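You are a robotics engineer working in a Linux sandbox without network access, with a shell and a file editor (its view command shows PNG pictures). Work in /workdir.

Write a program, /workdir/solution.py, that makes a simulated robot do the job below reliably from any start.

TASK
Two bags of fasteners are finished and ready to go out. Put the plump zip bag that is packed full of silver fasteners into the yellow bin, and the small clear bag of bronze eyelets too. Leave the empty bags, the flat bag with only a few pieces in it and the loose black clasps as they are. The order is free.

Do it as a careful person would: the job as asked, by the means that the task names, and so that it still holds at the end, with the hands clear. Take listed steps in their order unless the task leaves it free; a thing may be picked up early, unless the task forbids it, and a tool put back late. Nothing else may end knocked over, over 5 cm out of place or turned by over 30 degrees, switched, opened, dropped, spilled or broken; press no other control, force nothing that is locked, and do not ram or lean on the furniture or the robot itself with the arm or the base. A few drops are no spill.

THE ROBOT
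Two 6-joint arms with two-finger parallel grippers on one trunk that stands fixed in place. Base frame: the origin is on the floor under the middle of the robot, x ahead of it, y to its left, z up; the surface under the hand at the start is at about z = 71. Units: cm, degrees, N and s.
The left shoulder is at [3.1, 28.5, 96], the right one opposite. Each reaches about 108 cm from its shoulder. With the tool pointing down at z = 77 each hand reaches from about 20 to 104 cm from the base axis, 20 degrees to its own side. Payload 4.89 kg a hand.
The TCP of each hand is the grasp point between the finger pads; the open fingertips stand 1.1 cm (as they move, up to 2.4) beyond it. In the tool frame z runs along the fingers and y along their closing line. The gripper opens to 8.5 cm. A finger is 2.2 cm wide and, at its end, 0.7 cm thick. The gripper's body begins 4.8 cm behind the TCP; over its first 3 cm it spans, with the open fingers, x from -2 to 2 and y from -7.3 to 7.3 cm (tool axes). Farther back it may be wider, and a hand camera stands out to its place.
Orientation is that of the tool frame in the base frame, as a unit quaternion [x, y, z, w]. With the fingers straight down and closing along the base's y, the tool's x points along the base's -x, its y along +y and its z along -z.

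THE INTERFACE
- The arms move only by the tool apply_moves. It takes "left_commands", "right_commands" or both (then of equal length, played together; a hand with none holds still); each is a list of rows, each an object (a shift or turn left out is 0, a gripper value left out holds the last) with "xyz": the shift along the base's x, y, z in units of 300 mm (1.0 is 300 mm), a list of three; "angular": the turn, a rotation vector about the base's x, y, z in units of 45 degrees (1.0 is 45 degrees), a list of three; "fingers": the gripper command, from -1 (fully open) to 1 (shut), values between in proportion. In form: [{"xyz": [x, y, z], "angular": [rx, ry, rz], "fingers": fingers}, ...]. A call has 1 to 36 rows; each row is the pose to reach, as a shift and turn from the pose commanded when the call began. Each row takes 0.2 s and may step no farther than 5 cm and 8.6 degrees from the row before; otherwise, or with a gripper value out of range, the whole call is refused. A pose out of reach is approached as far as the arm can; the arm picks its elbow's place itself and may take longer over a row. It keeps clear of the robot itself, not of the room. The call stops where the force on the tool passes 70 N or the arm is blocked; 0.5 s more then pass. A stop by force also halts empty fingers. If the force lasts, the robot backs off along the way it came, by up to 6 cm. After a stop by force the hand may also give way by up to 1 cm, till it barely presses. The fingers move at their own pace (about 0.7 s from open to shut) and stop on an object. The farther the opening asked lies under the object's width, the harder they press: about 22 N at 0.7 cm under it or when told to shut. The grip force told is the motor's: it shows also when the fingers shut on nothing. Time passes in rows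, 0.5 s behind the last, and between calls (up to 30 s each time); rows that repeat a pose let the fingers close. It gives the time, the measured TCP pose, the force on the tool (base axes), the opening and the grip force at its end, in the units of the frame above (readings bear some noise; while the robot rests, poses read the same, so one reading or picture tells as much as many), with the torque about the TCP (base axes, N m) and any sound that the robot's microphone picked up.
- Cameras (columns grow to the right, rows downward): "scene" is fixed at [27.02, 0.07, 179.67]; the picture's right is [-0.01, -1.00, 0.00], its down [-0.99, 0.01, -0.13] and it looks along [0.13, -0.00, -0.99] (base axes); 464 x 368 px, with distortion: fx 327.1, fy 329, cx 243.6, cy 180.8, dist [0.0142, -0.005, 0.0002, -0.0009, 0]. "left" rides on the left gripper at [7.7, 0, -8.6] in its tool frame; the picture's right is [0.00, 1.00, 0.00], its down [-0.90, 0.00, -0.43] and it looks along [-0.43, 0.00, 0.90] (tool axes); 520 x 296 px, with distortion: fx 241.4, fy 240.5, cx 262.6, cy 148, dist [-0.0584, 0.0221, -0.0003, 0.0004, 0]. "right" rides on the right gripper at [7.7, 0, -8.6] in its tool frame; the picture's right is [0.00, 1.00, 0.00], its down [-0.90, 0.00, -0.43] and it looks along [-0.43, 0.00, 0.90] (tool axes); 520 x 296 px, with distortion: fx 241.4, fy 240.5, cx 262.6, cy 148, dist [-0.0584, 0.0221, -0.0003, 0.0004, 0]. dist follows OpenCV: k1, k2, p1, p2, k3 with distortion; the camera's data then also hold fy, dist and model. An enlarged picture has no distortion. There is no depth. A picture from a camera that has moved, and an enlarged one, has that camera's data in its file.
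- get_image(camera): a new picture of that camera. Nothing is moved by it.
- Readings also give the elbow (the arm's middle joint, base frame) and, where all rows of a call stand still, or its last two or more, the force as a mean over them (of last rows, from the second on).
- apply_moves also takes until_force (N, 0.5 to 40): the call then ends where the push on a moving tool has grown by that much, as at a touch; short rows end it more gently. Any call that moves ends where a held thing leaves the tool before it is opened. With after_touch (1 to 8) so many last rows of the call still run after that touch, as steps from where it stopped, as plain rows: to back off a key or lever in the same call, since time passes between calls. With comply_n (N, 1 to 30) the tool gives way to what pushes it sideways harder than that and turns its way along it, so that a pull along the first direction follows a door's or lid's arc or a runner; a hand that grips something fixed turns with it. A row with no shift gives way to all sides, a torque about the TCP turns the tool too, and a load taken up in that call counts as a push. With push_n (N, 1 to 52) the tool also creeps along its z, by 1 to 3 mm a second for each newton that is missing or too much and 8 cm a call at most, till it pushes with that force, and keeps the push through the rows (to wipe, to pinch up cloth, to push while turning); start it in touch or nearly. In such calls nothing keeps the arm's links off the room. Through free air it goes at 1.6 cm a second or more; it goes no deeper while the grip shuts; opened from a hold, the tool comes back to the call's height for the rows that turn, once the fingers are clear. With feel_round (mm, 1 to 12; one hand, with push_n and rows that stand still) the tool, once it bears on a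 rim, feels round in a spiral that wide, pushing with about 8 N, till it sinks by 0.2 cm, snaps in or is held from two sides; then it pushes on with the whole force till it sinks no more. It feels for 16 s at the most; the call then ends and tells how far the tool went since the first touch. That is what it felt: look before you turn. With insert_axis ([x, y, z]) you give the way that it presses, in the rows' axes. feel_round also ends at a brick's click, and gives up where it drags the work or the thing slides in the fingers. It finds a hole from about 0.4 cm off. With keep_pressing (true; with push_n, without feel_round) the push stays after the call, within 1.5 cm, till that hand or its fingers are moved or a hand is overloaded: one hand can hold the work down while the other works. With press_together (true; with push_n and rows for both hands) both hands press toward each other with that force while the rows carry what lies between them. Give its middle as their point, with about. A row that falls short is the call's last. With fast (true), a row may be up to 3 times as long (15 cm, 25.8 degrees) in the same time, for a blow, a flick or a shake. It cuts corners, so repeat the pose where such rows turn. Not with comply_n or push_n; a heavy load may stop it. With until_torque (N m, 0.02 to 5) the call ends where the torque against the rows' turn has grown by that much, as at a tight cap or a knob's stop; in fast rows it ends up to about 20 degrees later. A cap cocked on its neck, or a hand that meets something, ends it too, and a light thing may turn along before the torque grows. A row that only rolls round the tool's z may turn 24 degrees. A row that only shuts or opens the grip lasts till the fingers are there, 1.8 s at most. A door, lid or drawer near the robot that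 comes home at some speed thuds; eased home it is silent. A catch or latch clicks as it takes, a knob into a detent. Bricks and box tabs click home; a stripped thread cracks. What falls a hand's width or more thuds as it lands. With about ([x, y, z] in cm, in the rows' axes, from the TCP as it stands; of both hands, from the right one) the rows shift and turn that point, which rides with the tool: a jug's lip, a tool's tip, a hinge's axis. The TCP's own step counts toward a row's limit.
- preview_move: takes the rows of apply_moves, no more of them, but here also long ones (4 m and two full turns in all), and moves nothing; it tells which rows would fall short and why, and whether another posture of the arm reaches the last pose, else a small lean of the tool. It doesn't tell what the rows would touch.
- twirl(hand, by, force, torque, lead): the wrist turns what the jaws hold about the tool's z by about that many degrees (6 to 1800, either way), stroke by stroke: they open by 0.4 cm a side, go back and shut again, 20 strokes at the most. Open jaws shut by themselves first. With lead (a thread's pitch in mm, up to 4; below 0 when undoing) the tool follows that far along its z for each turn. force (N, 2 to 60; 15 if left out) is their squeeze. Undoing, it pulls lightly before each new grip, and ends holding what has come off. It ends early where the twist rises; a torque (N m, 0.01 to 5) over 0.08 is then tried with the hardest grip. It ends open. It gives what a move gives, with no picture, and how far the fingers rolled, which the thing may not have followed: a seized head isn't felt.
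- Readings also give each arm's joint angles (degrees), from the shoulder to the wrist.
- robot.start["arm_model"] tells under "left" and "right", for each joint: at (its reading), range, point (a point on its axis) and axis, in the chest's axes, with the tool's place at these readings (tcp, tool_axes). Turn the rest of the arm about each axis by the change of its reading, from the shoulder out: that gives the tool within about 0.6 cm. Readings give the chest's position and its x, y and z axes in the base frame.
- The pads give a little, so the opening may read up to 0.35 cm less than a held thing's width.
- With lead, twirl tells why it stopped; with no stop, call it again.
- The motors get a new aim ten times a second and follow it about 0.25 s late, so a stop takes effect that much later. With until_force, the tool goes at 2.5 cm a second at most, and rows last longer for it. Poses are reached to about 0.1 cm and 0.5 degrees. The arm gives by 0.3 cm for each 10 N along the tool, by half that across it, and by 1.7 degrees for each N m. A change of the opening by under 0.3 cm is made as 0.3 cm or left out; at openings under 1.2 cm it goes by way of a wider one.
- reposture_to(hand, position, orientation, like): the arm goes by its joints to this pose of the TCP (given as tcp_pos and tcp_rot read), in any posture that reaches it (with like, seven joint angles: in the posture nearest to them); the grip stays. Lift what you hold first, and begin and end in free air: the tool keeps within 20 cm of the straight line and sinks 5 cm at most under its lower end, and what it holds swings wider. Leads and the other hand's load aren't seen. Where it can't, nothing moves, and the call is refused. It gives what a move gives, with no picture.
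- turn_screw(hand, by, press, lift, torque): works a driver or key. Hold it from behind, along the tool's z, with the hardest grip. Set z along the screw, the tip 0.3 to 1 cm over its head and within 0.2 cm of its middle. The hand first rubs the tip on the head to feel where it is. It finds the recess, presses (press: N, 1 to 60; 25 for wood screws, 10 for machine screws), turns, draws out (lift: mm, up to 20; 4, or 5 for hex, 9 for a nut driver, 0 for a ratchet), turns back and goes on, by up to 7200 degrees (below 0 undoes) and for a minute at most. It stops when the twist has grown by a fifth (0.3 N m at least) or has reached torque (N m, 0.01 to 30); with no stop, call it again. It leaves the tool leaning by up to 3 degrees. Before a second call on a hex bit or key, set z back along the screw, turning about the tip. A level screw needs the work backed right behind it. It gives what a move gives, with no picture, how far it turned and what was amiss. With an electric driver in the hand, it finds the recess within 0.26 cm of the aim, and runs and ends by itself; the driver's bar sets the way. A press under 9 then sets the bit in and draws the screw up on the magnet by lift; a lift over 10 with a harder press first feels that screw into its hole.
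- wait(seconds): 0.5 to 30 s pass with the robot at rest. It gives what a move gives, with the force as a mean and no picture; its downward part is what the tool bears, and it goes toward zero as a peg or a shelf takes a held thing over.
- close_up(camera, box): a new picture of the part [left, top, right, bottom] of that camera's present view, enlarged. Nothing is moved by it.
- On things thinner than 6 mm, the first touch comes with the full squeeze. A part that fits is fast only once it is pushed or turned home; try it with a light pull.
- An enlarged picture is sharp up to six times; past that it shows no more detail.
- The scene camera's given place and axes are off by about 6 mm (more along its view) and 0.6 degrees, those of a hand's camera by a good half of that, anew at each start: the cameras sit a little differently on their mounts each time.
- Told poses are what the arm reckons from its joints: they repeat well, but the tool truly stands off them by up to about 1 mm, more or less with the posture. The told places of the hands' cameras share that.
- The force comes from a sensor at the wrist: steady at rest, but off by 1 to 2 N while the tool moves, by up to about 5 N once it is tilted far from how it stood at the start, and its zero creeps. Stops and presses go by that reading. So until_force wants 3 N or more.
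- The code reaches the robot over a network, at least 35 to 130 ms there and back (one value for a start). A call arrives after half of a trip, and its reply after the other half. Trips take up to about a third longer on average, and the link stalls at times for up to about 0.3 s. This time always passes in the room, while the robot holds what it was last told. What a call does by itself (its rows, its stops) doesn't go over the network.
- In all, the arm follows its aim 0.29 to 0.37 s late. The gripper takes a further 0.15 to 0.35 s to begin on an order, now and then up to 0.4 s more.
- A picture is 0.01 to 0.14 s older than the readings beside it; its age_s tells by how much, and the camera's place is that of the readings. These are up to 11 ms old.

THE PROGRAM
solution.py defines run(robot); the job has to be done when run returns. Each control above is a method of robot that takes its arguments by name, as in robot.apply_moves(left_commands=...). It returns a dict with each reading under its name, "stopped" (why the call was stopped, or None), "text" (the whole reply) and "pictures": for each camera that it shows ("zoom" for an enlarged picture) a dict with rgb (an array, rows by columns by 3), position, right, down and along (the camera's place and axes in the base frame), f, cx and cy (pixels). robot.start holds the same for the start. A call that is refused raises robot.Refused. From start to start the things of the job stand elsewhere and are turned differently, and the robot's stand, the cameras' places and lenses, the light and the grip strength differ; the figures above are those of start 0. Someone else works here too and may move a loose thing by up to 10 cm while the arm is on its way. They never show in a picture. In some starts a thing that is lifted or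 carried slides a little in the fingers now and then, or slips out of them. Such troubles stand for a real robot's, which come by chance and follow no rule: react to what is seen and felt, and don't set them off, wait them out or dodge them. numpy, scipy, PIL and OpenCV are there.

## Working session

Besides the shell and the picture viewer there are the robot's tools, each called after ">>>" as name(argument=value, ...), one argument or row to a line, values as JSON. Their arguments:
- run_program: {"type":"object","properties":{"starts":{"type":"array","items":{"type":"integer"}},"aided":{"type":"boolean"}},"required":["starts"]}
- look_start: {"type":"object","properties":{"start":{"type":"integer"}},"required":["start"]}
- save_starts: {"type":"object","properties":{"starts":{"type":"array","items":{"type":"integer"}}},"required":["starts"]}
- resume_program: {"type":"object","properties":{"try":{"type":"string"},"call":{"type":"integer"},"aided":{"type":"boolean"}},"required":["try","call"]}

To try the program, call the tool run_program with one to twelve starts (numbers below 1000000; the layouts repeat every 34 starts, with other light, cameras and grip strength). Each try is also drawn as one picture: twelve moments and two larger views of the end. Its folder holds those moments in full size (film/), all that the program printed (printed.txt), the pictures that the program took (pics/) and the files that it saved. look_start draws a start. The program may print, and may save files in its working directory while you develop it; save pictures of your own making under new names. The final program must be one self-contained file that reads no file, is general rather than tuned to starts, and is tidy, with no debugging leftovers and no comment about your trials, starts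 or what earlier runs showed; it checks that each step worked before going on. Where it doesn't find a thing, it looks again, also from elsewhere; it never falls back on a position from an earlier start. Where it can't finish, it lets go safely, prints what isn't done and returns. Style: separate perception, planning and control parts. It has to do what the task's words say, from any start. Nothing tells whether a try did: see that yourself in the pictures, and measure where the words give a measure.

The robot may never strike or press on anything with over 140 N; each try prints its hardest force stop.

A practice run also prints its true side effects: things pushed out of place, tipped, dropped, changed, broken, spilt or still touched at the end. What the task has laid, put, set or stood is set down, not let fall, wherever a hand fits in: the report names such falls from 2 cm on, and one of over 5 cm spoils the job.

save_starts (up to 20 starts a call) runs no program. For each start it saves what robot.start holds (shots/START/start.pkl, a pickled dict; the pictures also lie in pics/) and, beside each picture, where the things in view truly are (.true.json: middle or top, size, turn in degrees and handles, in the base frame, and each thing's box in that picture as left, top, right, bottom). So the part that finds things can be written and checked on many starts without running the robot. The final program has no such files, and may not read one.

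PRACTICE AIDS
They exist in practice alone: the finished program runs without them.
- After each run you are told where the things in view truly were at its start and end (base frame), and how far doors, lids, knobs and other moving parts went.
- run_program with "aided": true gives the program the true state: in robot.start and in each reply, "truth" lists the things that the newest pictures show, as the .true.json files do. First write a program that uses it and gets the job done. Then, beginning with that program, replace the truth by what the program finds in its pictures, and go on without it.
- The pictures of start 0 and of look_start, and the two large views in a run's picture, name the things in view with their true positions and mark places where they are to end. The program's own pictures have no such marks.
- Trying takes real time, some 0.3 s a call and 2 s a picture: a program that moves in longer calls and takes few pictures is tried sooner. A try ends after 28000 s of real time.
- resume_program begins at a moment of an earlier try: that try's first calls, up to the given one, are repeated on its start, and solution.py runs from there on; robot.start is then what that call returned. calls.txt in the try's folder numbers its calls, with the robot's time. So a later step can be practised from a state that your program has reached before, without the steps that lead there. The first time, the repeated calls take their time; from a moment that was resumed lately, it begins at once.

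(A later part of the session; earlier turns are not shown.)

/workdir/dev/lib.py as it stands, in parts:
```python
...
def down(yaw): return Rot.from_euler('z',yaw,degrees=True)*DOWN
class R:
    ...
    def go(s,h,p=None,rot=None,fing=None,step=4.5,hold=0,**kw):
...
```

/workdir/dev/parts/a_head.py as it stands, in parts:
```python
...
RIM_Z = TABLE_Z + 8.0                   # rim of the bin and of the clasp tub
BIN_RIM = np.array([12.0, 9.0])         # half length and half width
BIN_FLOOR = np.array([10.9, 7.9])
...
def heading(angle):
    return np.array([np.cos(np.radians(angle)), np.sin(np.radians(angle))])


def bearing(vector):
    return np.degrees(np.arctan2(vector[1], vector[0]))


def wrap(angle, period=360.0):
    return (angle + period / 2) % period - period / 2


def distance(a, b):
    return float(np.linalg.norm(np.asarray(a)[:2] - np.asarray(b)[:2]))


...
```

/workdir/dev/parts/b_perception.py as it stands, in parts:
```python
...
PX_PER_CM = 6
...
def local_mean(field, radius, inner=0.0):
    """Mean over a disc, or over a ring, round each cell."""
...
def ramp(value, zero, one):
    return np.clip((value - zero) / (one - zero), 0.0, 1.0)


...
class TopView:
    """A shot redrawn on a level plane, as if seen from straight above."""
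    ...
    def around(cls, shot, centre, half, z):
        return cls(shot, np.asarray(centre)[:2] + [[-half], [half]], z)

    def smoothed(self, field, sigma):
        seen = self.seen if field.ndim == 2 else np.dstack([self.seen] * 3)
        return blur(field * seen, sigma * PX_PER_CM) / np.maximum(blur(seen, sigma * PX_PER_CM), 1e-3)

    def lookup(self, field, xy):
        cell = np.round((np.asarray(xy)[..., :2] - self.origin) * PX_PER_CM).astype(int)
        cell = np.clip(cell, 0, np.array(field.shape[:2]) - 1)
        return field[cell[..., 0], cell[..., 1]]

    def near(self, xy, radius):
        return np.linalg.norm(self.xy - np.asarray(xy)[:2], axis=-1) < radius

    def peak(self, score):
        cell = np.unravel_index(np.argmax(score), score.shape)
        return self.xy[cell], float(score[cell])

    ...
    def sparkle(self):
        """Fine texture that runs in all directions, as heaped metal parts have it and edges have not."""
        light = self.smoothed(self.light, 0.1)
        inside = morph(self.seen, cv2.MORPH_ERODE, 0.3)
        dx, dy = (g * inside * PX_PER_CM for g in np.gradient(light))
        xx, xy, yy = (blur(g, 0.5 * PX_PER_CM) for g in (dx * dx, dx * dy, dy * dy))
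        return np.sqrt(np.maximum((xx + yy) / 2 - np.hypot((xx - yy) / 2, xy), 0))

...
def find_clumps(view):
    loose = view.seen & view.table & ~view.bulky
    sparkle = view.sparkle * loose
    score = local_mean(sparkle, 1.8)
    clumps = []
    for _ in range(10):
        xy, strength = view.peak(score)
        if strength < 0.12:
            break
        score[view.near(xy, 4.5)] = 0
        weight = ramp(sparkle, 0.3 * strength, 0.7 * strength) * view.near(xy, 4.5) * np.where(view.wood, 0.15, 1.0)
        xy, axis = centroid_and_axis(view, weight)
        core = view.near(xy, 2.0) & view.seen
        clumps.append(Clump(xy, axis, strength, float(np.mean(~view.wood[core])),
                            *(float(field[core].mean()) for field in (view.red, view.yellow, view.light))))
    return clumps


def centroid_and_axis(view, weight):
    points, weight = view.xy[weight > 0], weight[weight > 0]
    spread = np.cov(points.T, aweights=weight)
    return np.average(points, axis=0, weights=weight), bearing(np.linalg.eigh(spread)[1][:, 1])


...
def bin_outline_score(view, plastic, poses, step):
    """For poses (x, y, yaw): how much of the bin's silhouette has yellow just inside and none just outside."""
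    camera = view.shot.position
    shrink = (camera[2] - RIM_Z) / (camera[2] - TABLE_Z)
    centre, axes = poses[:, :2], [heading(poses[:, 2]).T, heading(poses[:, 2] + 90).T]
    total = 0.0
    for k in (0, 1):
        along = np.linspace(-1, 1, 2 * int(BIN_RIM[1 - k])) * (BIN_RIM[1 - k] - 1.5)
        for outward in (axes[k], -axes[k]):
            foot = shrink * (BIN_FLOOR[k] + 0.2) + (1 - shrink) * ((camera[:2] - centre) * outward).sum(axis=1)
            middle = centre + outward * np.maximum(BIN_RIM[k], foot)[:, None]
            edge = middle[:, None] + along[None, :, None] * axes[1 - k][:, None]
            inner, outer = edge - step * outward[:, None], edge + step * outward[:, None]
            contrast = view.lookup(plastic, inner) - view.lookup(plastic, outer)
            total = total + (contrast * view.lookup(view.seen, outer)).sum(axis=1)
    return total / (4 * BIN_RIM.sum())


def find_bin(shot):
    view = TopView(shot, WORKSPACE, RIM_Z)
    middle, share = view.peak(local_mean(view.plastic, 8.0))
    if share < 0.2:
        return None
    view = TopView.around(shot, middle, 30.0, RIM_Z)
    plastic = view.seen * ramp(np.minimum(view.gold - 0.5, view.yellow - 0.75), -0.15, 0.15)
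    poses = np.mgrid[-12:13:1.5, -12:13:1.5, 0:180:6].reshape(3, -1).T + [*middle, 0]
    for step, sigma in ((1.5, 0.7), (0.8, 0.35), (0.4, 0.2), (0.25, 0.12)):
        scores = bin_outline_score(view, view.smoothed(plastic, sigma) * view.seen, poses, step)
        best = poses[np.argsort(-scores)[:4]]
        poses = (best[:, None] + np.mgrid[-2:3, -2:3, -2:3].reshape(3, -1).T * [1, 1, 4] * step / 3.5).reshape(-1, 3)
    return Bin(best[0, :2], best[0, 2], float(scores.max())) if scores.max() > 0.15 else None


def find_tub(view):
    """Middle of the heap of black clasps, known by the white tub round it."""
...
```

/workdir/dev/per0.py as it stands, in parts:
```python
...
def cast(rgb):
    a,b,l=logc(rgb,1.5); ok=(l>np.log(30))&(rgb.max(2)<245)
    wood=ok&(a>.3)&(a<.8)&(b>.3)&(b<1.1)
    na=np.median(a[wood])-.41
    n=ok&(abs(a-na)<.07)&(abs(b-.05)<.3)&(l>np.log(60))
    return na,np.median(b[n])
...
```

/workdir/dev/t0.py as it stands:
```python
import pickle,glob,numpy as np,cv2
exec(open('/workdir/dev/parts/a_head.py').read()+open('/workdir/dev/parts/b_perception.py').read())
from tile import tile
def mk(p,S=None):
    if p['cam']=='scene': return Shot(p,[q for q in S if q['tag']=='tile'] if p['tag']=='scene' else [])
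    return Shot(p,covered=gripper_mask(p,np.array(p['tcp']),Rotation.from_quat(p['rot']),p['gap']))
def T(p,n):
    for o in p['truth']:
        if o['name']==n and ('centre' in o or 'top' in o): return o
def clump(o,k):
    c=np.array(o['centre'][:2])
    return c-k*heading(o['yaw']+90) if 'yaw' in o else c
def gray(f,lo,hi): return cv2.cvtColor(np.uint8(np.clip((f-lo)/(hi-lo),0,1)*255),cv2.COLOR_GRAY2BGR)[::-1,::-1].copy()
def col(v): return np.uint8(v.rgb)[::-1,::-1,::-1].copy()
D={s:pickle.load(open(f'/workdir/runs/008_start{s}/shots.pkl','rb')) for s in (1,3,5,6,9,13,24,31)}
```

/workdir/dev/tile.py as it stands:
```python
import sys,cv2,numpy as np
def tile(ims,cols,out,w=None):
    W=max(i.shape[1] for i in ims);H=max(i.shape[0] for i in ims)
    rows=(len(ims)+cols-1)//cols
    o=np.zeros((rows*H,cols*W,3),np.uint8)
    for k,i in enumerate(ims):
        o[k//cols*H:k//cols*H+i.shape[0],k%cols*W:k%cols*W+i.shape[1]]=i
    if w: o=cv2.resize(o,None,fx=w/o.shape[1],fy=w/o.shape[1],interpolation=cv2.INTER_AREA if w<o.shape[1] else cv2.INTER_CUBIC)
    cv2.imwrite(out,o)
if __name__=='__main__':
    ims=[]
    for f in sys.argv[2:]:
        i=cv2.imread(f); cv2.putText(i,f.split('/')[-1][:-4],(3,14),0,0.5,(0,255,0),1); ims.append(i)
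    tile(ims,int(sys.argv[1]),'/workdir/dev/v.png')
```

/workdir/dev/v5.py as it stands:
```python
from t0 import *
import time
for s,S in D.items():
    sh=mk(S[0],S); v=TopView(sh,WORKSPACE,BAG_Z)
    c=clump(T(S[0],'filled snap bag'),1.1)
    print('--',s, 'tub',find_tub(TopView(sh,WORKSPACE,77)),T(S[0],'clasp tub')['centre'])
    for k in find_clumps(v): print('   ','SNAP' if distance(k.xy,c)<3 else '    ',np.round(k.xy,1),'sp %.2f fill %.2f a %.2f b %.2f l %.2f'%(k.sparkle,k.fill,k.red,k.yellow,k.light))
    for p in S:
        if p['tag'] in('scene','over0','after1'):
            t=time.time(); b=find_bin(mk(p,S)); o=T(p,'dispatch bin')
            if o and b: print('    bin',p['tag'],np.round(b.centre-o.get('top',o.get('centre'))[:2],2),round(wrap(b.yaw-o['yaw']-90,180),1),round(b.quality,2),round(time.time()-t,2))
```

```bash
cd /workdir/dev; python3 - <<'E'
s=open('t0.py').read()
s=s.replace("def clump(","def TS(S,n):\n    for p in S:\n        if T(p,n): return T(p,n)\ndef clump(")
open('t0.py','w').write(s)
E
sed -i "s/T(S\[0\],'clasp tub')/TS(S,'clasp tub')/; s/T(S\[0\],'filled snap bag')/TS(S,'filled snap bag')/" v5.py; time python3 v5.py
```

```text
-- 1 tub (array([ 72.16666667, -16.33333333]), 0.9939271211624146) [71.6, -16.0, 75.0]
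    SNAP [50.  24.8] sp 0.75 fill 1.00 a 0.03 b 0.05 l 0.28
         [45.  37.2] sp 0.74 fill 0.51 a 0.26 b 0.54 l -0.31
         [51.8 47.2] sp 0.69 fill 0.63 a 0.26 b 0.68 l 0.18
         [ 55.  -11.2] sp 0.47 fill 1.00 a -0.04 b -0.23 l -0.77
         [44.8 35.4] sp 0.41 fill 0.42 a 0.31 b 0.64 l -0.36
    SNAP [51.2 25.7] sp 0.38 fill 0.98 a 0.06 b 0.06 l 0.25
         [50.5 49.6] sp 0.34 fill 0.37 a 0.37 b 0.90 l 0.12
         [43.9 37.6] sp 0.33 fill 0.40 a 0.30 b 0.62 l -0.29
         [52.5 45.6] sp 0.31 fill 0.55 a 0.28 b 0.85 l 0.12
         [31.9 52.3] sp 0.30 fill 0.15 a 0.35 b 0.48 l 0.05
    bin scene [-0.9  -0.83] 0.4 0.66 0.49
    bin over0 [-0.36 -0.22] 0.7 0.38 0.15
    bin after1 [-0.96  0.81] 1.1 0.42 0.14
-- 3 tub (array([ 67.33333333, -18.33333333]), 1.1814754009246826) [68.0, -19.6, 75.0]
    SNAP [65.6 19.9] sp 0.85 fill 1.00 a 0.03 b -0.03 l 0.45
         [41.7 35.8] sp 0.74 fill 0.54 a 0.24 b 0.48 l -0.07
         [48.2 45.9] sp 0.69 fill 0.66 a 0.24 b 0.50 l 0.32
         [41.5 34.1] sp 0.54 fill 0.46 a 0.28 b 0.50 l -0.12
         [ 56.7 -12.9] sp 0.46 fill 0.99 a 0.01 b -0.23 l -0.68
    SNAP [63.9 20.9] sp 0.41 fill 0.94 a 0.09 b 0.00 l 0.32
         [46.9 48.3] sp 0.32 fill 0.37 a 0.35 b 0.76 l 0.21
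         [19. 14.] sp 0.32 fill 0.79 a 0.28 b 1.15 l 0.16
         [49.  44.2] sp 0.31 fill 0.53 a 0.26 b 0.68 l 0.28
         [29.4 49.7] sp 0.26 fill 0.18 a 0.36 b 0.44 l 0.07
    bin scene [0.75 0.91] -0.3 0.57 0.46
    bin over0 [0.76 0.21] -0.3 0.46 0.13
    bin after1 [-0.6  -0.33] 1.1 0.45 0.13
-- 5 tub (array([ 41.66666667, -61.33333333]), 1.0350877046585083) [39.3, -61.9, 75.0]
    SNAP [ 58.3 -23.1] sp 0.87 fill 1.00 a 0.02 b 0.04 l 0.41
         [60.4 -4.3] sp 0.68 fill 0.48 a 0.27 b 0.62 l -0.20
         [72.3 -1.7] sp 0.66 fill 0.62 a 0.26 b 0.62 l 0.21
         [59.  -5.5] sp 0.42 fill 0.40 a 0.31 b 0.71 l -0.28
         [ 47.7 -58.7] sp 0.42 fill 0.85 a 0.05 b 0.02 l 0.23
         [71.5 -3.3] sp 0.36 fill 0.54 a 0.26 b 0.77 l 0.16
         [ 33.8 -47.1] sp 0.35 fill 0.98 a -0.05 b -0.22 l -0.82
         [61.7 15.9] sp 0.31 fill 0.12 a 0.35 b 0.49 l 0.16
    SNAP [ 56.7 -21.6] sp 0.30 fill 0.80 a 0.09 b 0.09 l 0.38
         [ 35.4 -46.9] sp 0.27 fill 1.00 a -0.13 b -0.32 l -0.79
    bin scene [0.97 0.41] -0.0 0.63 0.47
    bin over0 [-0.22  0.64] -0.4 0.44 0.16
    bin after1 [-0.27  0.57] -1.4 0.45 0.15
-- 6 tub (array([ 61.66666667, -19.5       ]), 1.0942379236221313) [64.5, -16.0, 75.0]
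    SNAP [49.7 27.4] sp 0.77 fill 1.00 a 0.03 b 0.07 l 0.47
         [37.3 37.5] sp 0.75 fill 0.61 a 0.23 b 0.59 l 0.03
         [43.9 47.5] sp 0.69 fill 0.71 a 0.21 b 0.52 l 0.38
         [ 51.3 -11.8] sp 0.52 fill 0.87 a -0.02 b -0.22 l -0.59
         [37.2 35.8] sp 0.50 fill 0.54 a 0.26 b 0.62 l 0.02
    SNAP [48.  28.5] sp 0.33 fill 0.85 a 0.09 b 0.08 l 0.34
         [44.4 45.9] sp 0.33 fill 0.65 a 0.21 b 0.60 l 0.34
         [ 50.  -10.5] sp 0.32 fill 1.00 a -0.17 b -0.30 l -0.37
         [42.7 49.8] sp 0.31 fill 0.39 a 0.34 b 0.78 l 0.23
         [84.3 -2.5] sp 0.27 fill 0.52 a 0.21 b 0.22 l 0.53
    bin scene [ 0.26 -0.75] -0.3 0.44 0.44
    bin over0 [-1.17  0.55] -0.3 0.2 0.15
    bin after1 [-1.36  0.14] 0.0 0.44 0.14
-- 9 tub (array([ 73.66666667, -21.16666667]), 1.0290148258209229) [71.6, -23.1, 75.0]
         [52.9 41.7] sp 0.82 fill 0.69 a 0.25 b 0.76 l 0.32
    SNAP [65.9 22. ] sp 0.74 fill 1.00 a 0.01 b 0.02 l 0.39
         [46.4 32.1] sp 0.70 fill 0.39 a 0.27 b 0.56 l -0.48
         [ 57.4 -15.9] sp 0.40 fill 0.95 a -0.04 b -0.25 l -0.95
         [51.9 44.1] sp 0.40 fill 0.46 a 0.32 b 0.95 l 0.29
         [33.1 46.4] sp 0.37 fill 0.11 a 0.37 b 0.58 l 0.22
         [45.2 32.5] sp 0.36 fill 0.27 a 0.32 b 0.70 l -0.46
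         [46.  29.8] sp 0.36 fill 0.17 a 0.36 b 0.73 l -0.61
         [92.  -7.1] sp 0.33 fill 0.42 a 0.23 b 0.27 l 0.18
         [53.5 40.1] sp 0.32 fill 0.63 a 0.27 b 0.98 l 0.27
    bin scene [1.3  1.19] 1.0 0.6 0.45
    bin over0 [-0.11  0.91] 0.5 0.43 0.14
    bin after1 [-0.19 -1.  ] 0.7 0.38 0.14
-- 13 tub (array([ 66.83333333, -20.16666667]), 1.3247171640396118) [68.0, -19.6, 75.0]
         [47.7 45.3] sp 0.81 fill 0.69 a 0.23 b 0.65 l 0.49
    SNAP [61.9 15.4] sp 0.73 fill 1.00 a 0.02 b 0.03 l 0.56
         [40.8 35.3] sp 0.65 fill 0.60 a 0.23 b 0.63 l -0.14
         [40.5 33.4] sp 0.46 fill 0.45 a 0.28 b 0.70 l -0.21
         [ 53.5 -16.1] sp 0.40 fill 0.92 a -0.02 b -0.21 l -0.65
    SNAP [62.6 17.3] sp 0.38 fill 0.98 a 0.07 b 0.06 l 0.40
         [48.3 43.6] sp 0.36 fill 0.62 a 0.24 b 0.81 l 0.43
         [ 78.1 -35.9] sp 0.32 fill 0.27 a 0.33 b 0.49 l 0.10
         [27.6 50.4] sp 0.31 fill 0.16 a 0.35 b 0.54 l 0.06
         [88.3 -5.6] sp 0.30 fill 0.61 a 0.18 b 0.19 l 0.52
    bin scene [0.51 0.23] -0.6 0.46 0.51
    bin over0 [-0.67  0.89] -1.5 0.24 0.14
    bin after1 [-1.25 -0.18] 0.3 0.45 0.14
-- 24 tub (array([ 61.83333333, -25.16666667]), 1.3731443881988525) [64.5, -23.1, 75.0]
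    SNAP [42.8 -9.1] sp 0.84 fill 1.00 a 0.01 b 0.00 l 0.51
         [43.4 40.8] sp 0.81 fill 0.68 a 0.23 b 0.57 l 0.38
         [36.8 30.6] sp 0.75 fill 0.57 a 0.24 b 0.53 l -0.11
         [ 52.2 -18.8] sp 0.48 fill 1.00 a -0.08 b -0.26 l -0.58
         [ 50.8 -17.5] sp 0.39 fill 1.00 a -0.17 b -0.33 l -0.38
         [35.6 28.2] sp 0.38 fill 0.68 a 0.23 b 0.80 l 0.36
         [42.2 43. ] sp 0.37 fill 0.42 a 0.33 b 0.82 l 0.29
         [17.7  9.7] sp 0.33 fill 0.72 a 0.27 b 1.18 l 0.11
         [44.2 39.1] sp 0.33 fill 0.60 a 0.24 b 0.71 l 0.35
         [84.3 -9.3] sp 0.29 fill 0.44 a 0.24 b 0.25 l 0.36
    bin scene [-0.65 -1.81] 0.1 0.4 0.5
    bin over0 [-0.55 -0.5 ] -0.3 0.23 0.14
    bin after1 [-1.77 -0.06] 1.0 0.29 0.15
-- 31 tub (array([ 69.33333333, -22.66666667]), 1.3376412391662598) [71.6, -23.1, 75.0]
         [42.9 31.7] sp 0.83 fill 0.47 a 0.26 b 0.60 l -0.13
         [49.4 41.6] sp 0.77 fill 0.67 a 0.23 b 0.65 l 0.35
    SNAP [55.  18.2] sp 0.72 fill 1.00 a 0.04 b 0.06 l 0.38
         [42.7 29.8] sp 0.52 fill 0.37 a 0.30 b 0.69 l -0.15
         [ 57.7 -17.7] sp 0.45 fill 1.00 a -0.05 b -0.26 l -0.65
         [ 56.4 -16.4] sp 0.37 fill 1.00 a -0.13 b -0.33 l -0.44
         [50.2 40. ] sp 0.36 fill 0.60 a 0.26 b 0.85 l 0.30
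         [29.  47.2] sp 0.35 fill 0.14 a 0.36 b 0.63 l 0.16
         [54.3 20.3] sp 0.34 fill 1.00 a 0.09 b 0.07 l 0.28
         [48.2 44.1] sp 0.33 fill 0.40 a 0.33 b 0.92 l 0.27
    bin scene [-2.6  -0.12] 0.5 0.45 0.44
    bin over0 [ 1.87 -1.8 ] 0.0 0.21 0.14
    bin after1 [-0.06 -0.67] 0.3 0.36 0.14
real	0m18.048s
user	0m17.000s
sys	0m2.308s
```

```bash
cd /workdir/dev; cat > v6.py <<'E'
from t0 import *
ims=[]
for s in (6,9,24,31):
  S=D[s]
  for tag in('scene','over0','after1'):
    p=[p for p in S if p['tag']==tag][0]; sh=mk(p,S); b=find_bin(sh); o=T(p,'dispatch bin'); tc=np.array(o.get('top',o.get('centre'))[:2])
    v=TopView.around(sh,tc,20,RIM_Z); im=np.uint8(v.rgb)[...,::-1].copy(); im=cv2.resize(im,None,fx=2,fy=2)
    for c,y,colr in((b.centre,b.yaw,(0,0,255)),(tc,o['yaw']+90,(0,255,0))):
        P=[c+i*BIN_RIM[0]*heading(y)+j*BIN_RIM[1]*heading(y+90) for i,j in((1,1),(1,-1),(-1,-1),(-1,1))]
        cv2.polylines(im,[np.int32((np.array(P)-v.origin)[:,::-1]*12)],True,colr,1)
    ims.append(im)
print(o)
tile(ims,6,'v.png',1900)
E
python3 v6.py
```

```text
{'name': 'dispatch bin', 'top': [38.1, 8.6, 71.4], 'size': [15.8, 21.8], 'yaw': 144.0}
```

View /workdir/dev/v.png

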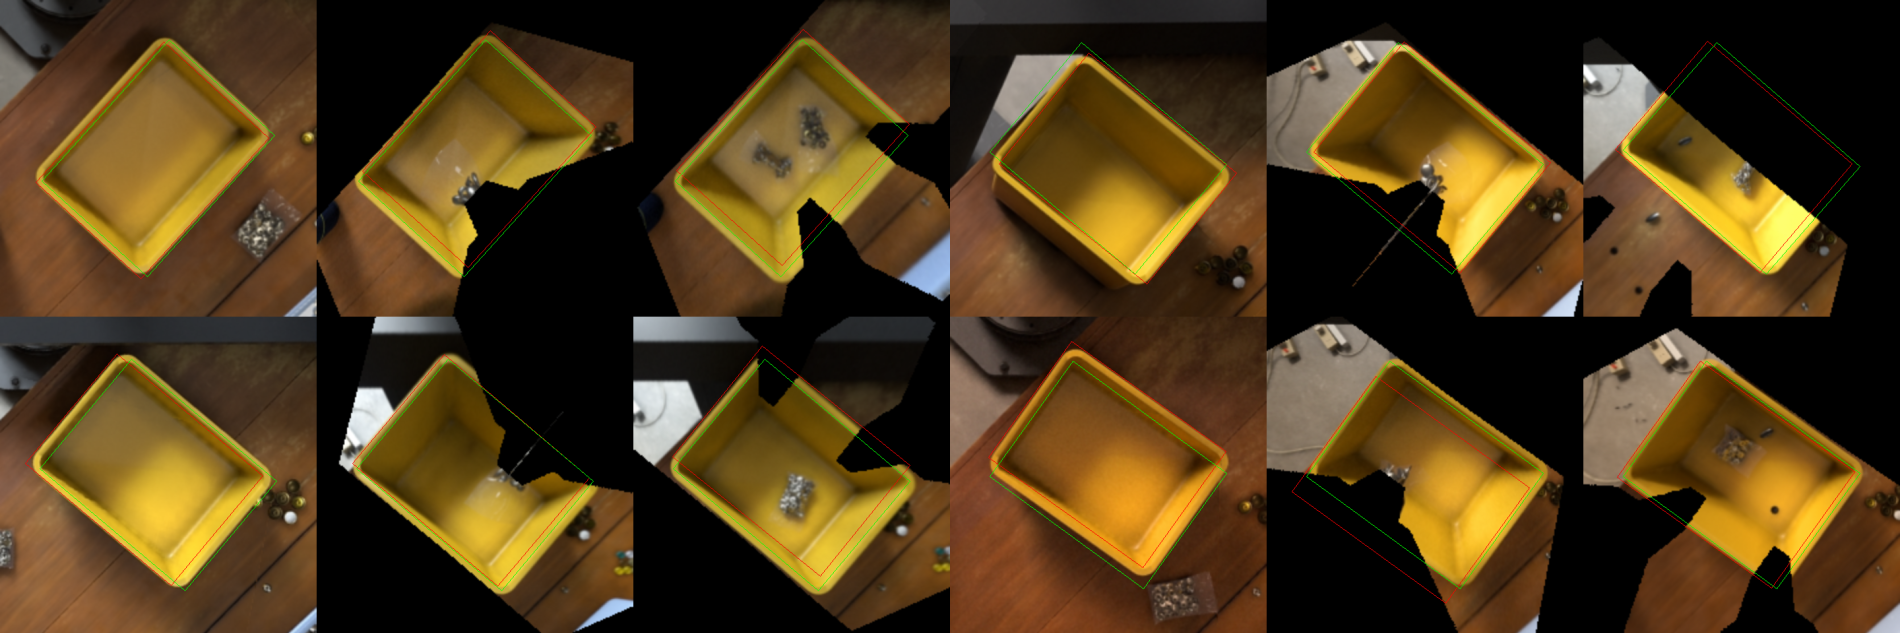

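```bash
cd /workdir/dev; python3 - <<'E'
p='parts/b_perception.py'; s=open(p).read()
s=s.replace('''            contrast = view.lookup(plastic, inner) - view.lookup(plastic, outer)
            total = total + (contrast * view.lookup(view.seen, outer)).sum(axis=1)
''','''            fit = view.lookup(plastic, inner) - 1.5 * view.lookup(plastic, outer) - 0.5 * view.lookup(view.wood, inner)
            total = total + (fit * view.lookup(view.seen, inner) * view.lookup(view.seen, outer)).sum(axis=1)
''')
s=s.replace('''    score = local_mean(sparkle, 1.8)
    clumps = []
    for _ in range(10):
        xy, strength = view.peak(score)
        if strength < 0.12:
            break
        score[view.near(xy, 4.5)] = 0
''','''    clumps = []
    for _ in range(12):
        xy, strength = view.peak(local_mean(sparkle, 1.8))
        if strength < 0.2:
            break
''')
s=s.replace('''        core = view.near(xy, 2.0) & view.seen
''','''        sparkle[view.near(xy, 5.0)] = 0
        core = view.near(xy, 2.0) & view.seen
''')
open(p,'w').write(s)
E
cat > v7.py <<'E'
from t0 import *
import t0
shots=[(p,mk(p,S)) for s,S in D.items() for p in S if p['tag'] in('over0','after0')]
for e in (0.5,0.7,0.9):
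    t0.BIN_RIM[:]=[12+e,9+e]; E=[]
    for p,sh in shots:
        b=find_bin(sh); o=T(p,'dispatch bin')
        if o and b: E.append([distance(b.centre,o.get('top',o.get('centre'))),abs(wrap(b.yaw-o['yaw']-90,180)),b.quality])
    print(e,np.round(np.mean(E,0),2),np.round(np.max(E,0),2),np.round(np.min(E,0),2),len(E))
ims=[]
for s in (1,3,5,13,24,31):
    for p in [p for p in D[s] if p['tag']=='look1'][:2]:
        o=TS(D[s],'bronze eyelet bag'); c=clump(o,1.5); v=TopView.around(mk(p),c,8,79.6)
        g=view=v.gold*(v.red<0.24)
        for im in (col(v),gray(g,0,0.5)):
            im=cv2.resize(im,None,fx=2.3,fy=2.3); cv2.circle(im,(110,110),3,(0,0,255),-1); ims.append(im)
tile(ims,8,'v.png')
E
time python3 v7.py
```

```text
0.5 [0.34 0.36 0.43] [0.62 1.29 0.66] [0.14 0.   0.18] 12
0.7 [0.32 0.5  0.37] [0.74 1.83 0.51] [0.1  0.03 0.16] 13
0.9 [0.49 0.42 0.32] [1.3  1.09 0.62] [0.15 0.03 0.18] 15
real	0m7.981s
user	0m7.483s
sys	0m0.970s
```

View /workdir/dev/v.png

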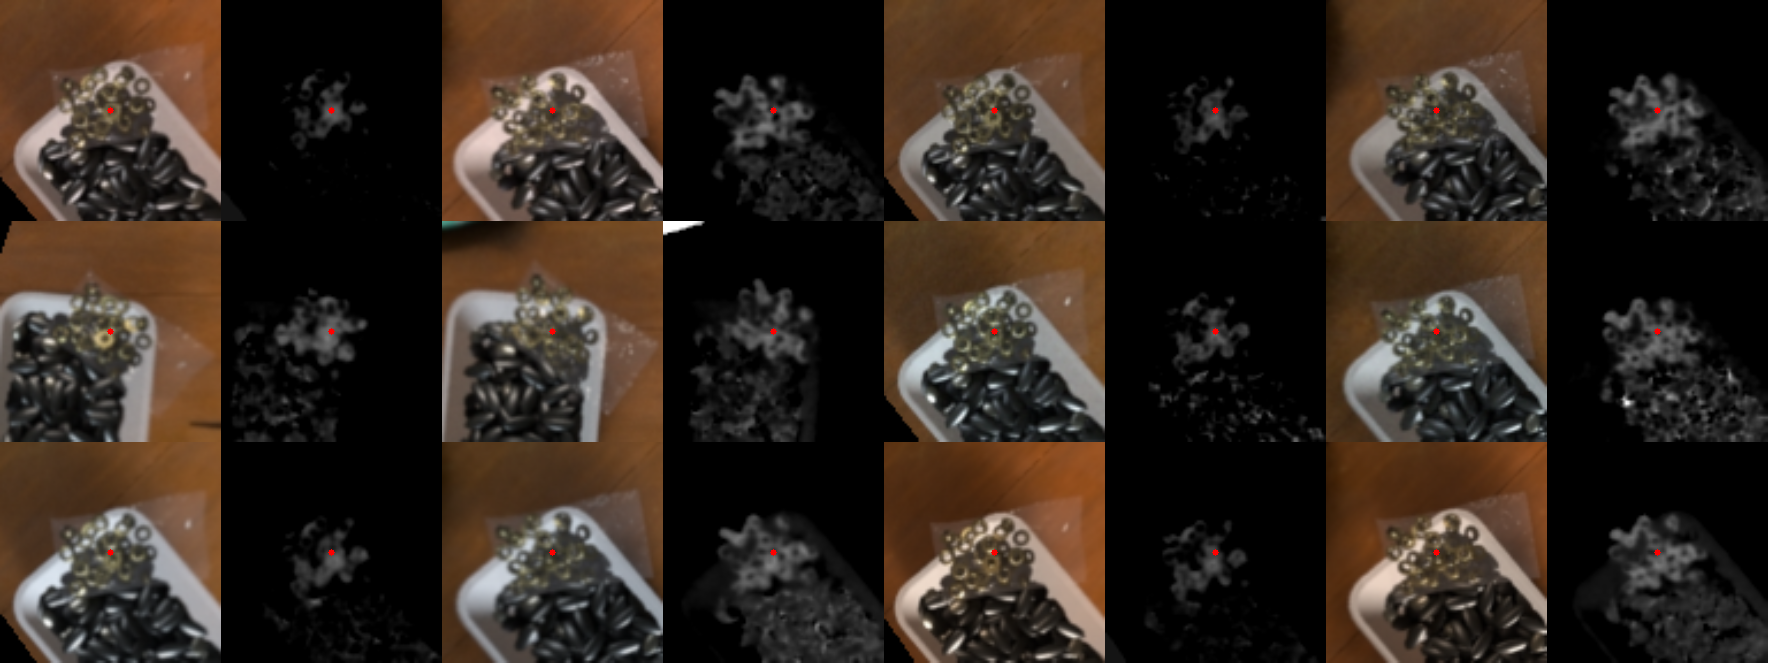

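```bash
cd /workdir/dev; python3 - <<'E'
p='parts/a_head.py'; s=open(p).read()
s=s.replace("np.array([12.0, 9.0])  ","np.array([12.6, 9.6])  ")
open(p,'w').write(s)
p='parts/b_perception.py'; s=open(p).read()
s=s.replace("((1.5, 0.7), (0.8, 0.35), (0.4, 0.2), (0.25, 0.12))","((1.5, 0.7), (1.0, 0.5), (0.6, 0.35), (0.6, 0.35))")
s=s.replace("* [1, 1, 4] * step / 3.5)","* [1, 1, 4] * step / 4)")
s+='''

def find_eyelets_in_tub(view, tub):
    """Middle of the patch that is more golden than the grey of the tub and its clasps."""
    region = view.near(tub, 11.0) & view.seen
    grey = region & (view.red < 0.15) & (abs(view.yellow) < 0.35) & (view.light > -0.3)
    if grey.sum() < 30 * PX_PER_CM ** 2:
        return None
    rgb = view.smoothed(view.rgb, 0.1)
    r, g, b = np.moveaxis(rgb / np.median(rgb[grey] / rgb[grey][:, 1:2], axis=0), -1, 0)
    brass = np.clip((g - b - 1.2 * abs(r - g)) / np.exp(view.shot.cast[2]), 0, 0.3) * (region & (view.red < 0.3))
    xy, strength = view.peak(local_mean(brass, 2.2))
    for _ in range(3):
        weight = ramp(brass, 0.4 * strength, 1.0 * strength) * view.near(xy, 4.0)
        xy = centroid_and_axis(view, weight)[0]
    return xy, strength, brass
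'''
open(p,'w').write(s)
E
cat > v7.py <<'E'
from t0 import *
ims=[];E=[]
for s in D:
    o=TS(D[s],'bronze eyelet bag'); c=clump(o,1.5); u=heading(o['yaw']+180); vv=heading(o['yaw']+270); L=[]
    for p in [D[s][0]]+[p for p in D[s] if p['tag']=='look1'][:2]:
        sh=mk(p,D[s]); v=TopView.around(sh,c,22,79.6); tub,st=find_tub(TopView.around(sh,c,22,78))
        xy,k,br=find_eyelets_in_tub(v,tub); d=xy-c
        br2=br*~v.near(xy,4.5)
        L.append('u %5.2f v %5.2f k %.3f/%.3f tub %.2f dir %3.0f'%(d@u,d@vv,k,local_mean(br2,2.2).max(),st,wrap(bearing(xy-tub)-bearing(u))))
        ims.append(gray(br,0,.3)[66:-40,50:-50])
    print(s,' | '.join(L))
tile(ims,12,'v.png')
E=[]
for s,S in D.items():
  for p in S:
    if p['tag'] in('over0','after0','scene'):
        b=find_bin(mk(p,S)); o=T(p,'dispatch bin')
        if o and b: E.append([distance(b.centre,o.get('top',o.get('centre'))),abs(wrap(b.yaw-o['yaw']-90,180)),b.quality])
print(np.round(E,2).T)
E
time python3 v7.py
```

```text
1 u -0.45 v -0.53 k 0.131/0.005 tub 0.98 dir  12 | u  0.14 v  0.51 k 0.141/0.025 tub 1.21 dir  14 | u -0.22 v  0.82 k 0.116/0.005 tub 1.08 dir   4
3 u  0.19 v  1.60 k 0.157/0.009 tub 1.16 dir  10 | u -0.18 v  0.69 k 0.158/0.072 tub 1.23 dir  14 | u -0.19 v  0.21 k 0.133/0.005 tub 1.05 dir   4
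5 u  0.73 v  2.10 k 0.137/0.004 tub 1.03 dir  13 | u -0.35 v  0.54 k 0.135/0.004 tub 1.22 dir  10 | u  0.12 v  0.32 k 0.098/0.004 tub 1.11 dir   6
6 u -1.84 v  0.26 k 0.096/0.011 tub 1.10 dir  25 | u -0.54 v  0.71 k 0.102/0.020 tub 1.14 dir  26 | u -0.31 v  0.61 k 0.093/0.004 tub 1.02 dir   9
9 u  1.07 v  1.19 k 0.100/0.003 tub 1.02 dir  10 | u -0.52 v  0.56 k 0.116/0.024 tub 1.26 dir  15 | u -0.02 v  0.35 k 0.110/0.003 tub 1.20 dir   5
13 u -0.66 v  0.34 k 0.144/0.008 tub 1.33 dir  11 | u -0.13 v  0.65 k 0.141/0.045 tub 1.16 dir  13 | u -0.45 v  0.55 k 0.121/0.003 tub 1.02 dir  15
24 u -0.84 v  0.26 k 0.109/0.007 tub 1.38 dir  13 | u -0.47 v  0.57 k 0.133/0.040 tub 1.17 dir  17 | u -0.25 v  0.57 k 0.113/0.004 tub 1.15 dir   4
31 u -1.90 v  1.71 k 0.100/0.015 tub 1.34 dir  13 | u -0.52 v  0.97 k 0.107/0.016 tub 1.28 dir  13 | u -0.31 v  0.12 k 0.103/0.009 tub 1.16 dir   8
[[0.99 0.43 0.47 0.7  0.48 0.11 1.02 0.41 0.23 0.94 0.24 0.38 1.31 0.39
  0.4  0.64 0.24 0.19 1.01 0.38 0.17 1.64 0.51 0.63]
 [0.5  0.5  0.   0.   0.1  0.5  0.1  0.   0.6  0.5  0.6  0.5  0.4  0.1
  0.3  0.4  1.   0.6  0.1  1.9  1.   0.3  0.1  0.  ]
 [0.64 0.31 0.45 0.71 0.44 0.63 0.66 0.46 0.57 0.75 0.24 0.32 0.64 0.43
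  0.49 0.68 0.35 0.5  0.79 0.24 0.35 0.81 0.39 0.47]]
real	0m9.542s
user	0m8.969s
sys	0m1.272s
```

View /workdir/dev/v.png

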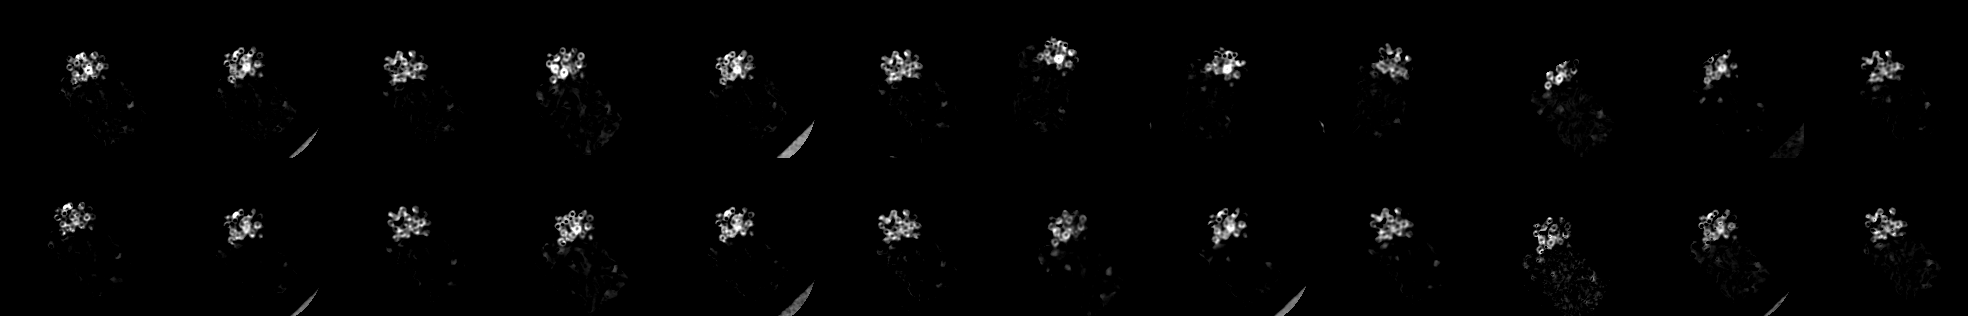

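```bash
cd /workdir/dev; cat > exp3.py <<'E'
def wrap(a): return (a+180)%360-180
def azim(h,p):
    b=np.array([6,42 if h=='left' else -42]); d=np.array(p[:2])-b
    return np.degrees(np.arctan2(d[1],d[0])+(1 if h=='left' else -1)*np.arcsin(min(1,13.5/np.linalg.norm(d))))
def run(robot):
    import time
    r=R(robot); out=[str(robot.start['arm_model']),str([k for k in robot.start]),str(robot.start['chest position'])+str(robot.start['chest axes'])]
    park={'left':[25,68,100],'right':[25,-68,100]}
    shots=[]
    def pic(c,tag,box=None):
        st=robot.get_image(camera=c) if box is None else robot.close_up(camera=c,box=box)
        p=dict(st['pictures'][c if box is None else 'zoom']); p['tag']=tag; p['truth']=st['truth']; p['cam']=c
        if c!='scene': p['tcp']=r.st[c+'_tcp_pos']; p['rot']=r.st[c+'_tcp_rot']; p['gap']=r.st[c+'_finger_gap']
        shots.append(p); return st
    r.go('left',park['left']); r.go('right',park['right'])
    pic('scene','scene')
    for i in range(3):
        for j in range(3): pic('scene','tile',[int(464*i/3),int(368*j/3),int(464*(i+1)/3),int(368*(j+1)/3)])
    for h in ('right','left'):
        r.go(h,[40,-42 if h=='right' else 42,100])
        p0=np.array([34,24,92.]); y0=azim(h,p0)
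        r.go(h,p0,down(y0),fing=-0.1); 
        r.go(h,p0,down(0)); pic(h,'bin'); r.go(h,p0,down(y0))
        p0=np.array(r.st[h+'_tcp_pos']); out.append(f'{h} at {p0} az {y0}')
        for y in (21,28):
          for yaw in (0,45,90,135,180,-45,-90,-135):
            L=[]
            for x in (28,25,23,21):
                dy=y0+wrap(yaw-y0)-y0
                rows=[dict(xyz=list((np.array([x,y,z])-p0)/30),angular=[0,0,dy/45]) for z in (89,74)]
                t=time.time(); q=robot.preview_move(**{h+'_commands':rows})
                L.append('ok' if 'short' not in q['text'] else q['text'].replace('\n',' ').split('short')[1][:110])
                if L[-1]!='ok': break
            out.append(f'  y{y} yaw{yaw} {L}')
        out.append(q['text']+str(q.keys())+str(time.time()-t))
        r.go(h,[40,-42 if h=='right' else 42,100],down(0)); r.go(h,park[h])
    pickle.dump(shots,open('shots.pkl','wb')); open('notes.txt','w').write('\n'.join(out)+'\n')
E
cat lib.py exp3.py > ../solution.py
```

```text
(no output)
```

>>> run_program(
  starts=[7,18],
  aided=true,
)

```text
start 7: the program ran to its end; ended at 40 s after 85 calls; force stops 0; side effects: none; picture: runs/012_start7/film.png
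truly, at the start (base frame, cm): filled snap bag middle [32.8, 10.8, 71.9], turned 179.0 degrees; bronze eyelet bag middle [71.1, -15.3, 79.6], turned -170.0 degrees; bright brass button middle [37.7, 35.0, 71.3], turned -165.0 degrees; flat antique brass button middle [36.8, 36.7, 71.3], turned 135.0 degrees; dispatch bin middle [17.4, 29.2, 74.9], turned 132.0 degrees; dark-faced brass button middle [37.1, 38.6, 71.3], turned -145.0 degrees; dished antique brass button middle [39.1, 37.7, 71.3], turned 155.0 degrees; flat antique brass button middle [35.5, 40.1, 71.3], turned 175.0 degrees; pearl-faced button middle [39.7, 39.7, 71.3], turned -105.0 degrees; bright brass button middle [37.7, 40.8, 71.3], turned -125.0 degrees; stray snap socket middle [49.4, 36.6, 71.2], turned 135.0 degrees; navy thread cone middle [50.5, -10.3, 76.6], turned 135.0 degrees; small button middle [43.2, 46.3, 71.2], turned 135.0 degrees; small button middle [44.6, 46.8, 71.2], turned -132.0 degrees; small button middle [46.0, 46.0, 71.2], turned -101.0 degrees; small button middle [43.1, 48.0, 71.2], turned 166.0 degrees
truly, at the end (base frame, cm): filled snap bag middle [32.8, 10.8, 71.9], turned 179.0 degrees; bronze eyelet bag middle [71.1, -15.3, 79.6], turned -170.0 degrees; brass cuff button middle [41.4, 52.8, 71.3], turned 135.0 degrees; small button middle [44.6, 52.9, 71.2], turned 116.0 degrees; small button middle [43.2, 50.4, 71.2], turned -8.0 degrees; small button middle [44.3, 51.4, 71.2], turned 54.0 degrees; small button middle [42.3, 49.3, 71.2], turned -163.0 degrees; small button middle [44.7, 49.9, 71.2], turned 23.0 degrees; small button middle [43.1, 48.0, 71.2], turned 166.0 degrees; small button middle [45.9, 50.8, 71.2], turned 147.0 degrees; small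 button middle [44.5, 48.4, 71.2], turned -39.0 degrees; small button middle [46.0, 49.0, 71.2], turned 85.0 degrees; small button middle [43.2, 46.3, 71.2], turned 135.0 degrees; small button middle [44.6, 46.8, 71.2], turned -132.0 degrees; small button middle [45.9, 47.5, 71.2], turned -70.0 degrees; flat antique brass button middle [35.5, 40.1, 71.3], turned 175.0 degrees

start 18: the program ran to its end; ended at 36 s after 85 calls; force stops 0; side effects: none; picture: runs/012_start18/film.png
truly, at the start (base frame, cm): filled snap bag middle [47.3, 7.6, 71.9], turned -154.0 degrees; dispatch bin top [19.8, 25.4, 71.3], turned 32.0 degrees; bronze eyelet bag middle [74.6, -18.8, 79.6], turned -170.0 degrees; dispatch bin middle [19.7, 25.4, 74.9], turned 32.0 degrees; bright brass button middle [41.2, 31.4, 71.3], turned -165.0 degrees; flat antique brass button middle [40.4, 33.2, 71.3], turned 135.0 degrees; dark-faced brass button middle [40.7, 35.1, 71.3], turned -145.0 degrees; flat antique brass button middle [39.1, 36.6, 71.3], turned 175.0 degrees; dished antique brass button middle [42.6, 34.1, 71.3], turned 155.0 degrees; bright brass button middle [41.2, 37.3, 71.3], turned -125.0 degrees; pearl-faced button middle [43.2, 36.1, 71.3], turned -105.0 degrees; small button middle [46.7, 42.8, 71.2], turned 135.0 degrees; navy thread cone middle [54.0, -13.8, 76.6], turned 135.0 degrees; stray snap socket middle [52.9, 33.1, 71.2], turned 135.0 degrees; small button middle [46.6, 44.5, 71.2], turned 166.0 degrees; small button middle [48.1, 43.2, 71.2], turned -132.0 degrees
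truly, at the end (base frame, cm): filled snap bag middle [47.3, 7.6, 71.9], turned -154.0 degrees; dispatch bin top [19.8, 25.5, 71.3], turned 32.0 degrees; bronze eyelet bag middle [74.6, -18.8, 79.6], turned -170.0 degrees; brass cuff button middle [44.9, 49.3, 71.3], turned 135.0 degrees; small button middle [48.1, 49.4, 71.2], turned 116.0 degrees; small button middle [46.7, 46.9, 71.2], turned -8.0 degrees; small button middle [47.8, 47.9, 71.2], turned 54.0 degrees; small button middle [45.8, 45.8, 71.2], turned -163.0 degrees; small button middle [48.2, 46.4, 71.2], turned 23.0 degrees; small button middle [46.6, 44.5, 71.2], turned 166.0 degrees; small button middle [49.4, 47.3, 71.2], turned 147.0 degrees; small button middle [48.0, 44.9, 71.2], turned -39.0 degrees; small button middle [49.5, 45.5, 71.2], turned 85.0 degrees; small button middle [46.7, 42.8, 71.2], turned 135.0 degrees; small button middle [48.1, 43.2, 71.2], turned -132.0 degrees; small button middle [49.4, 44.0, 71.2], turned -70.0 degrees
```

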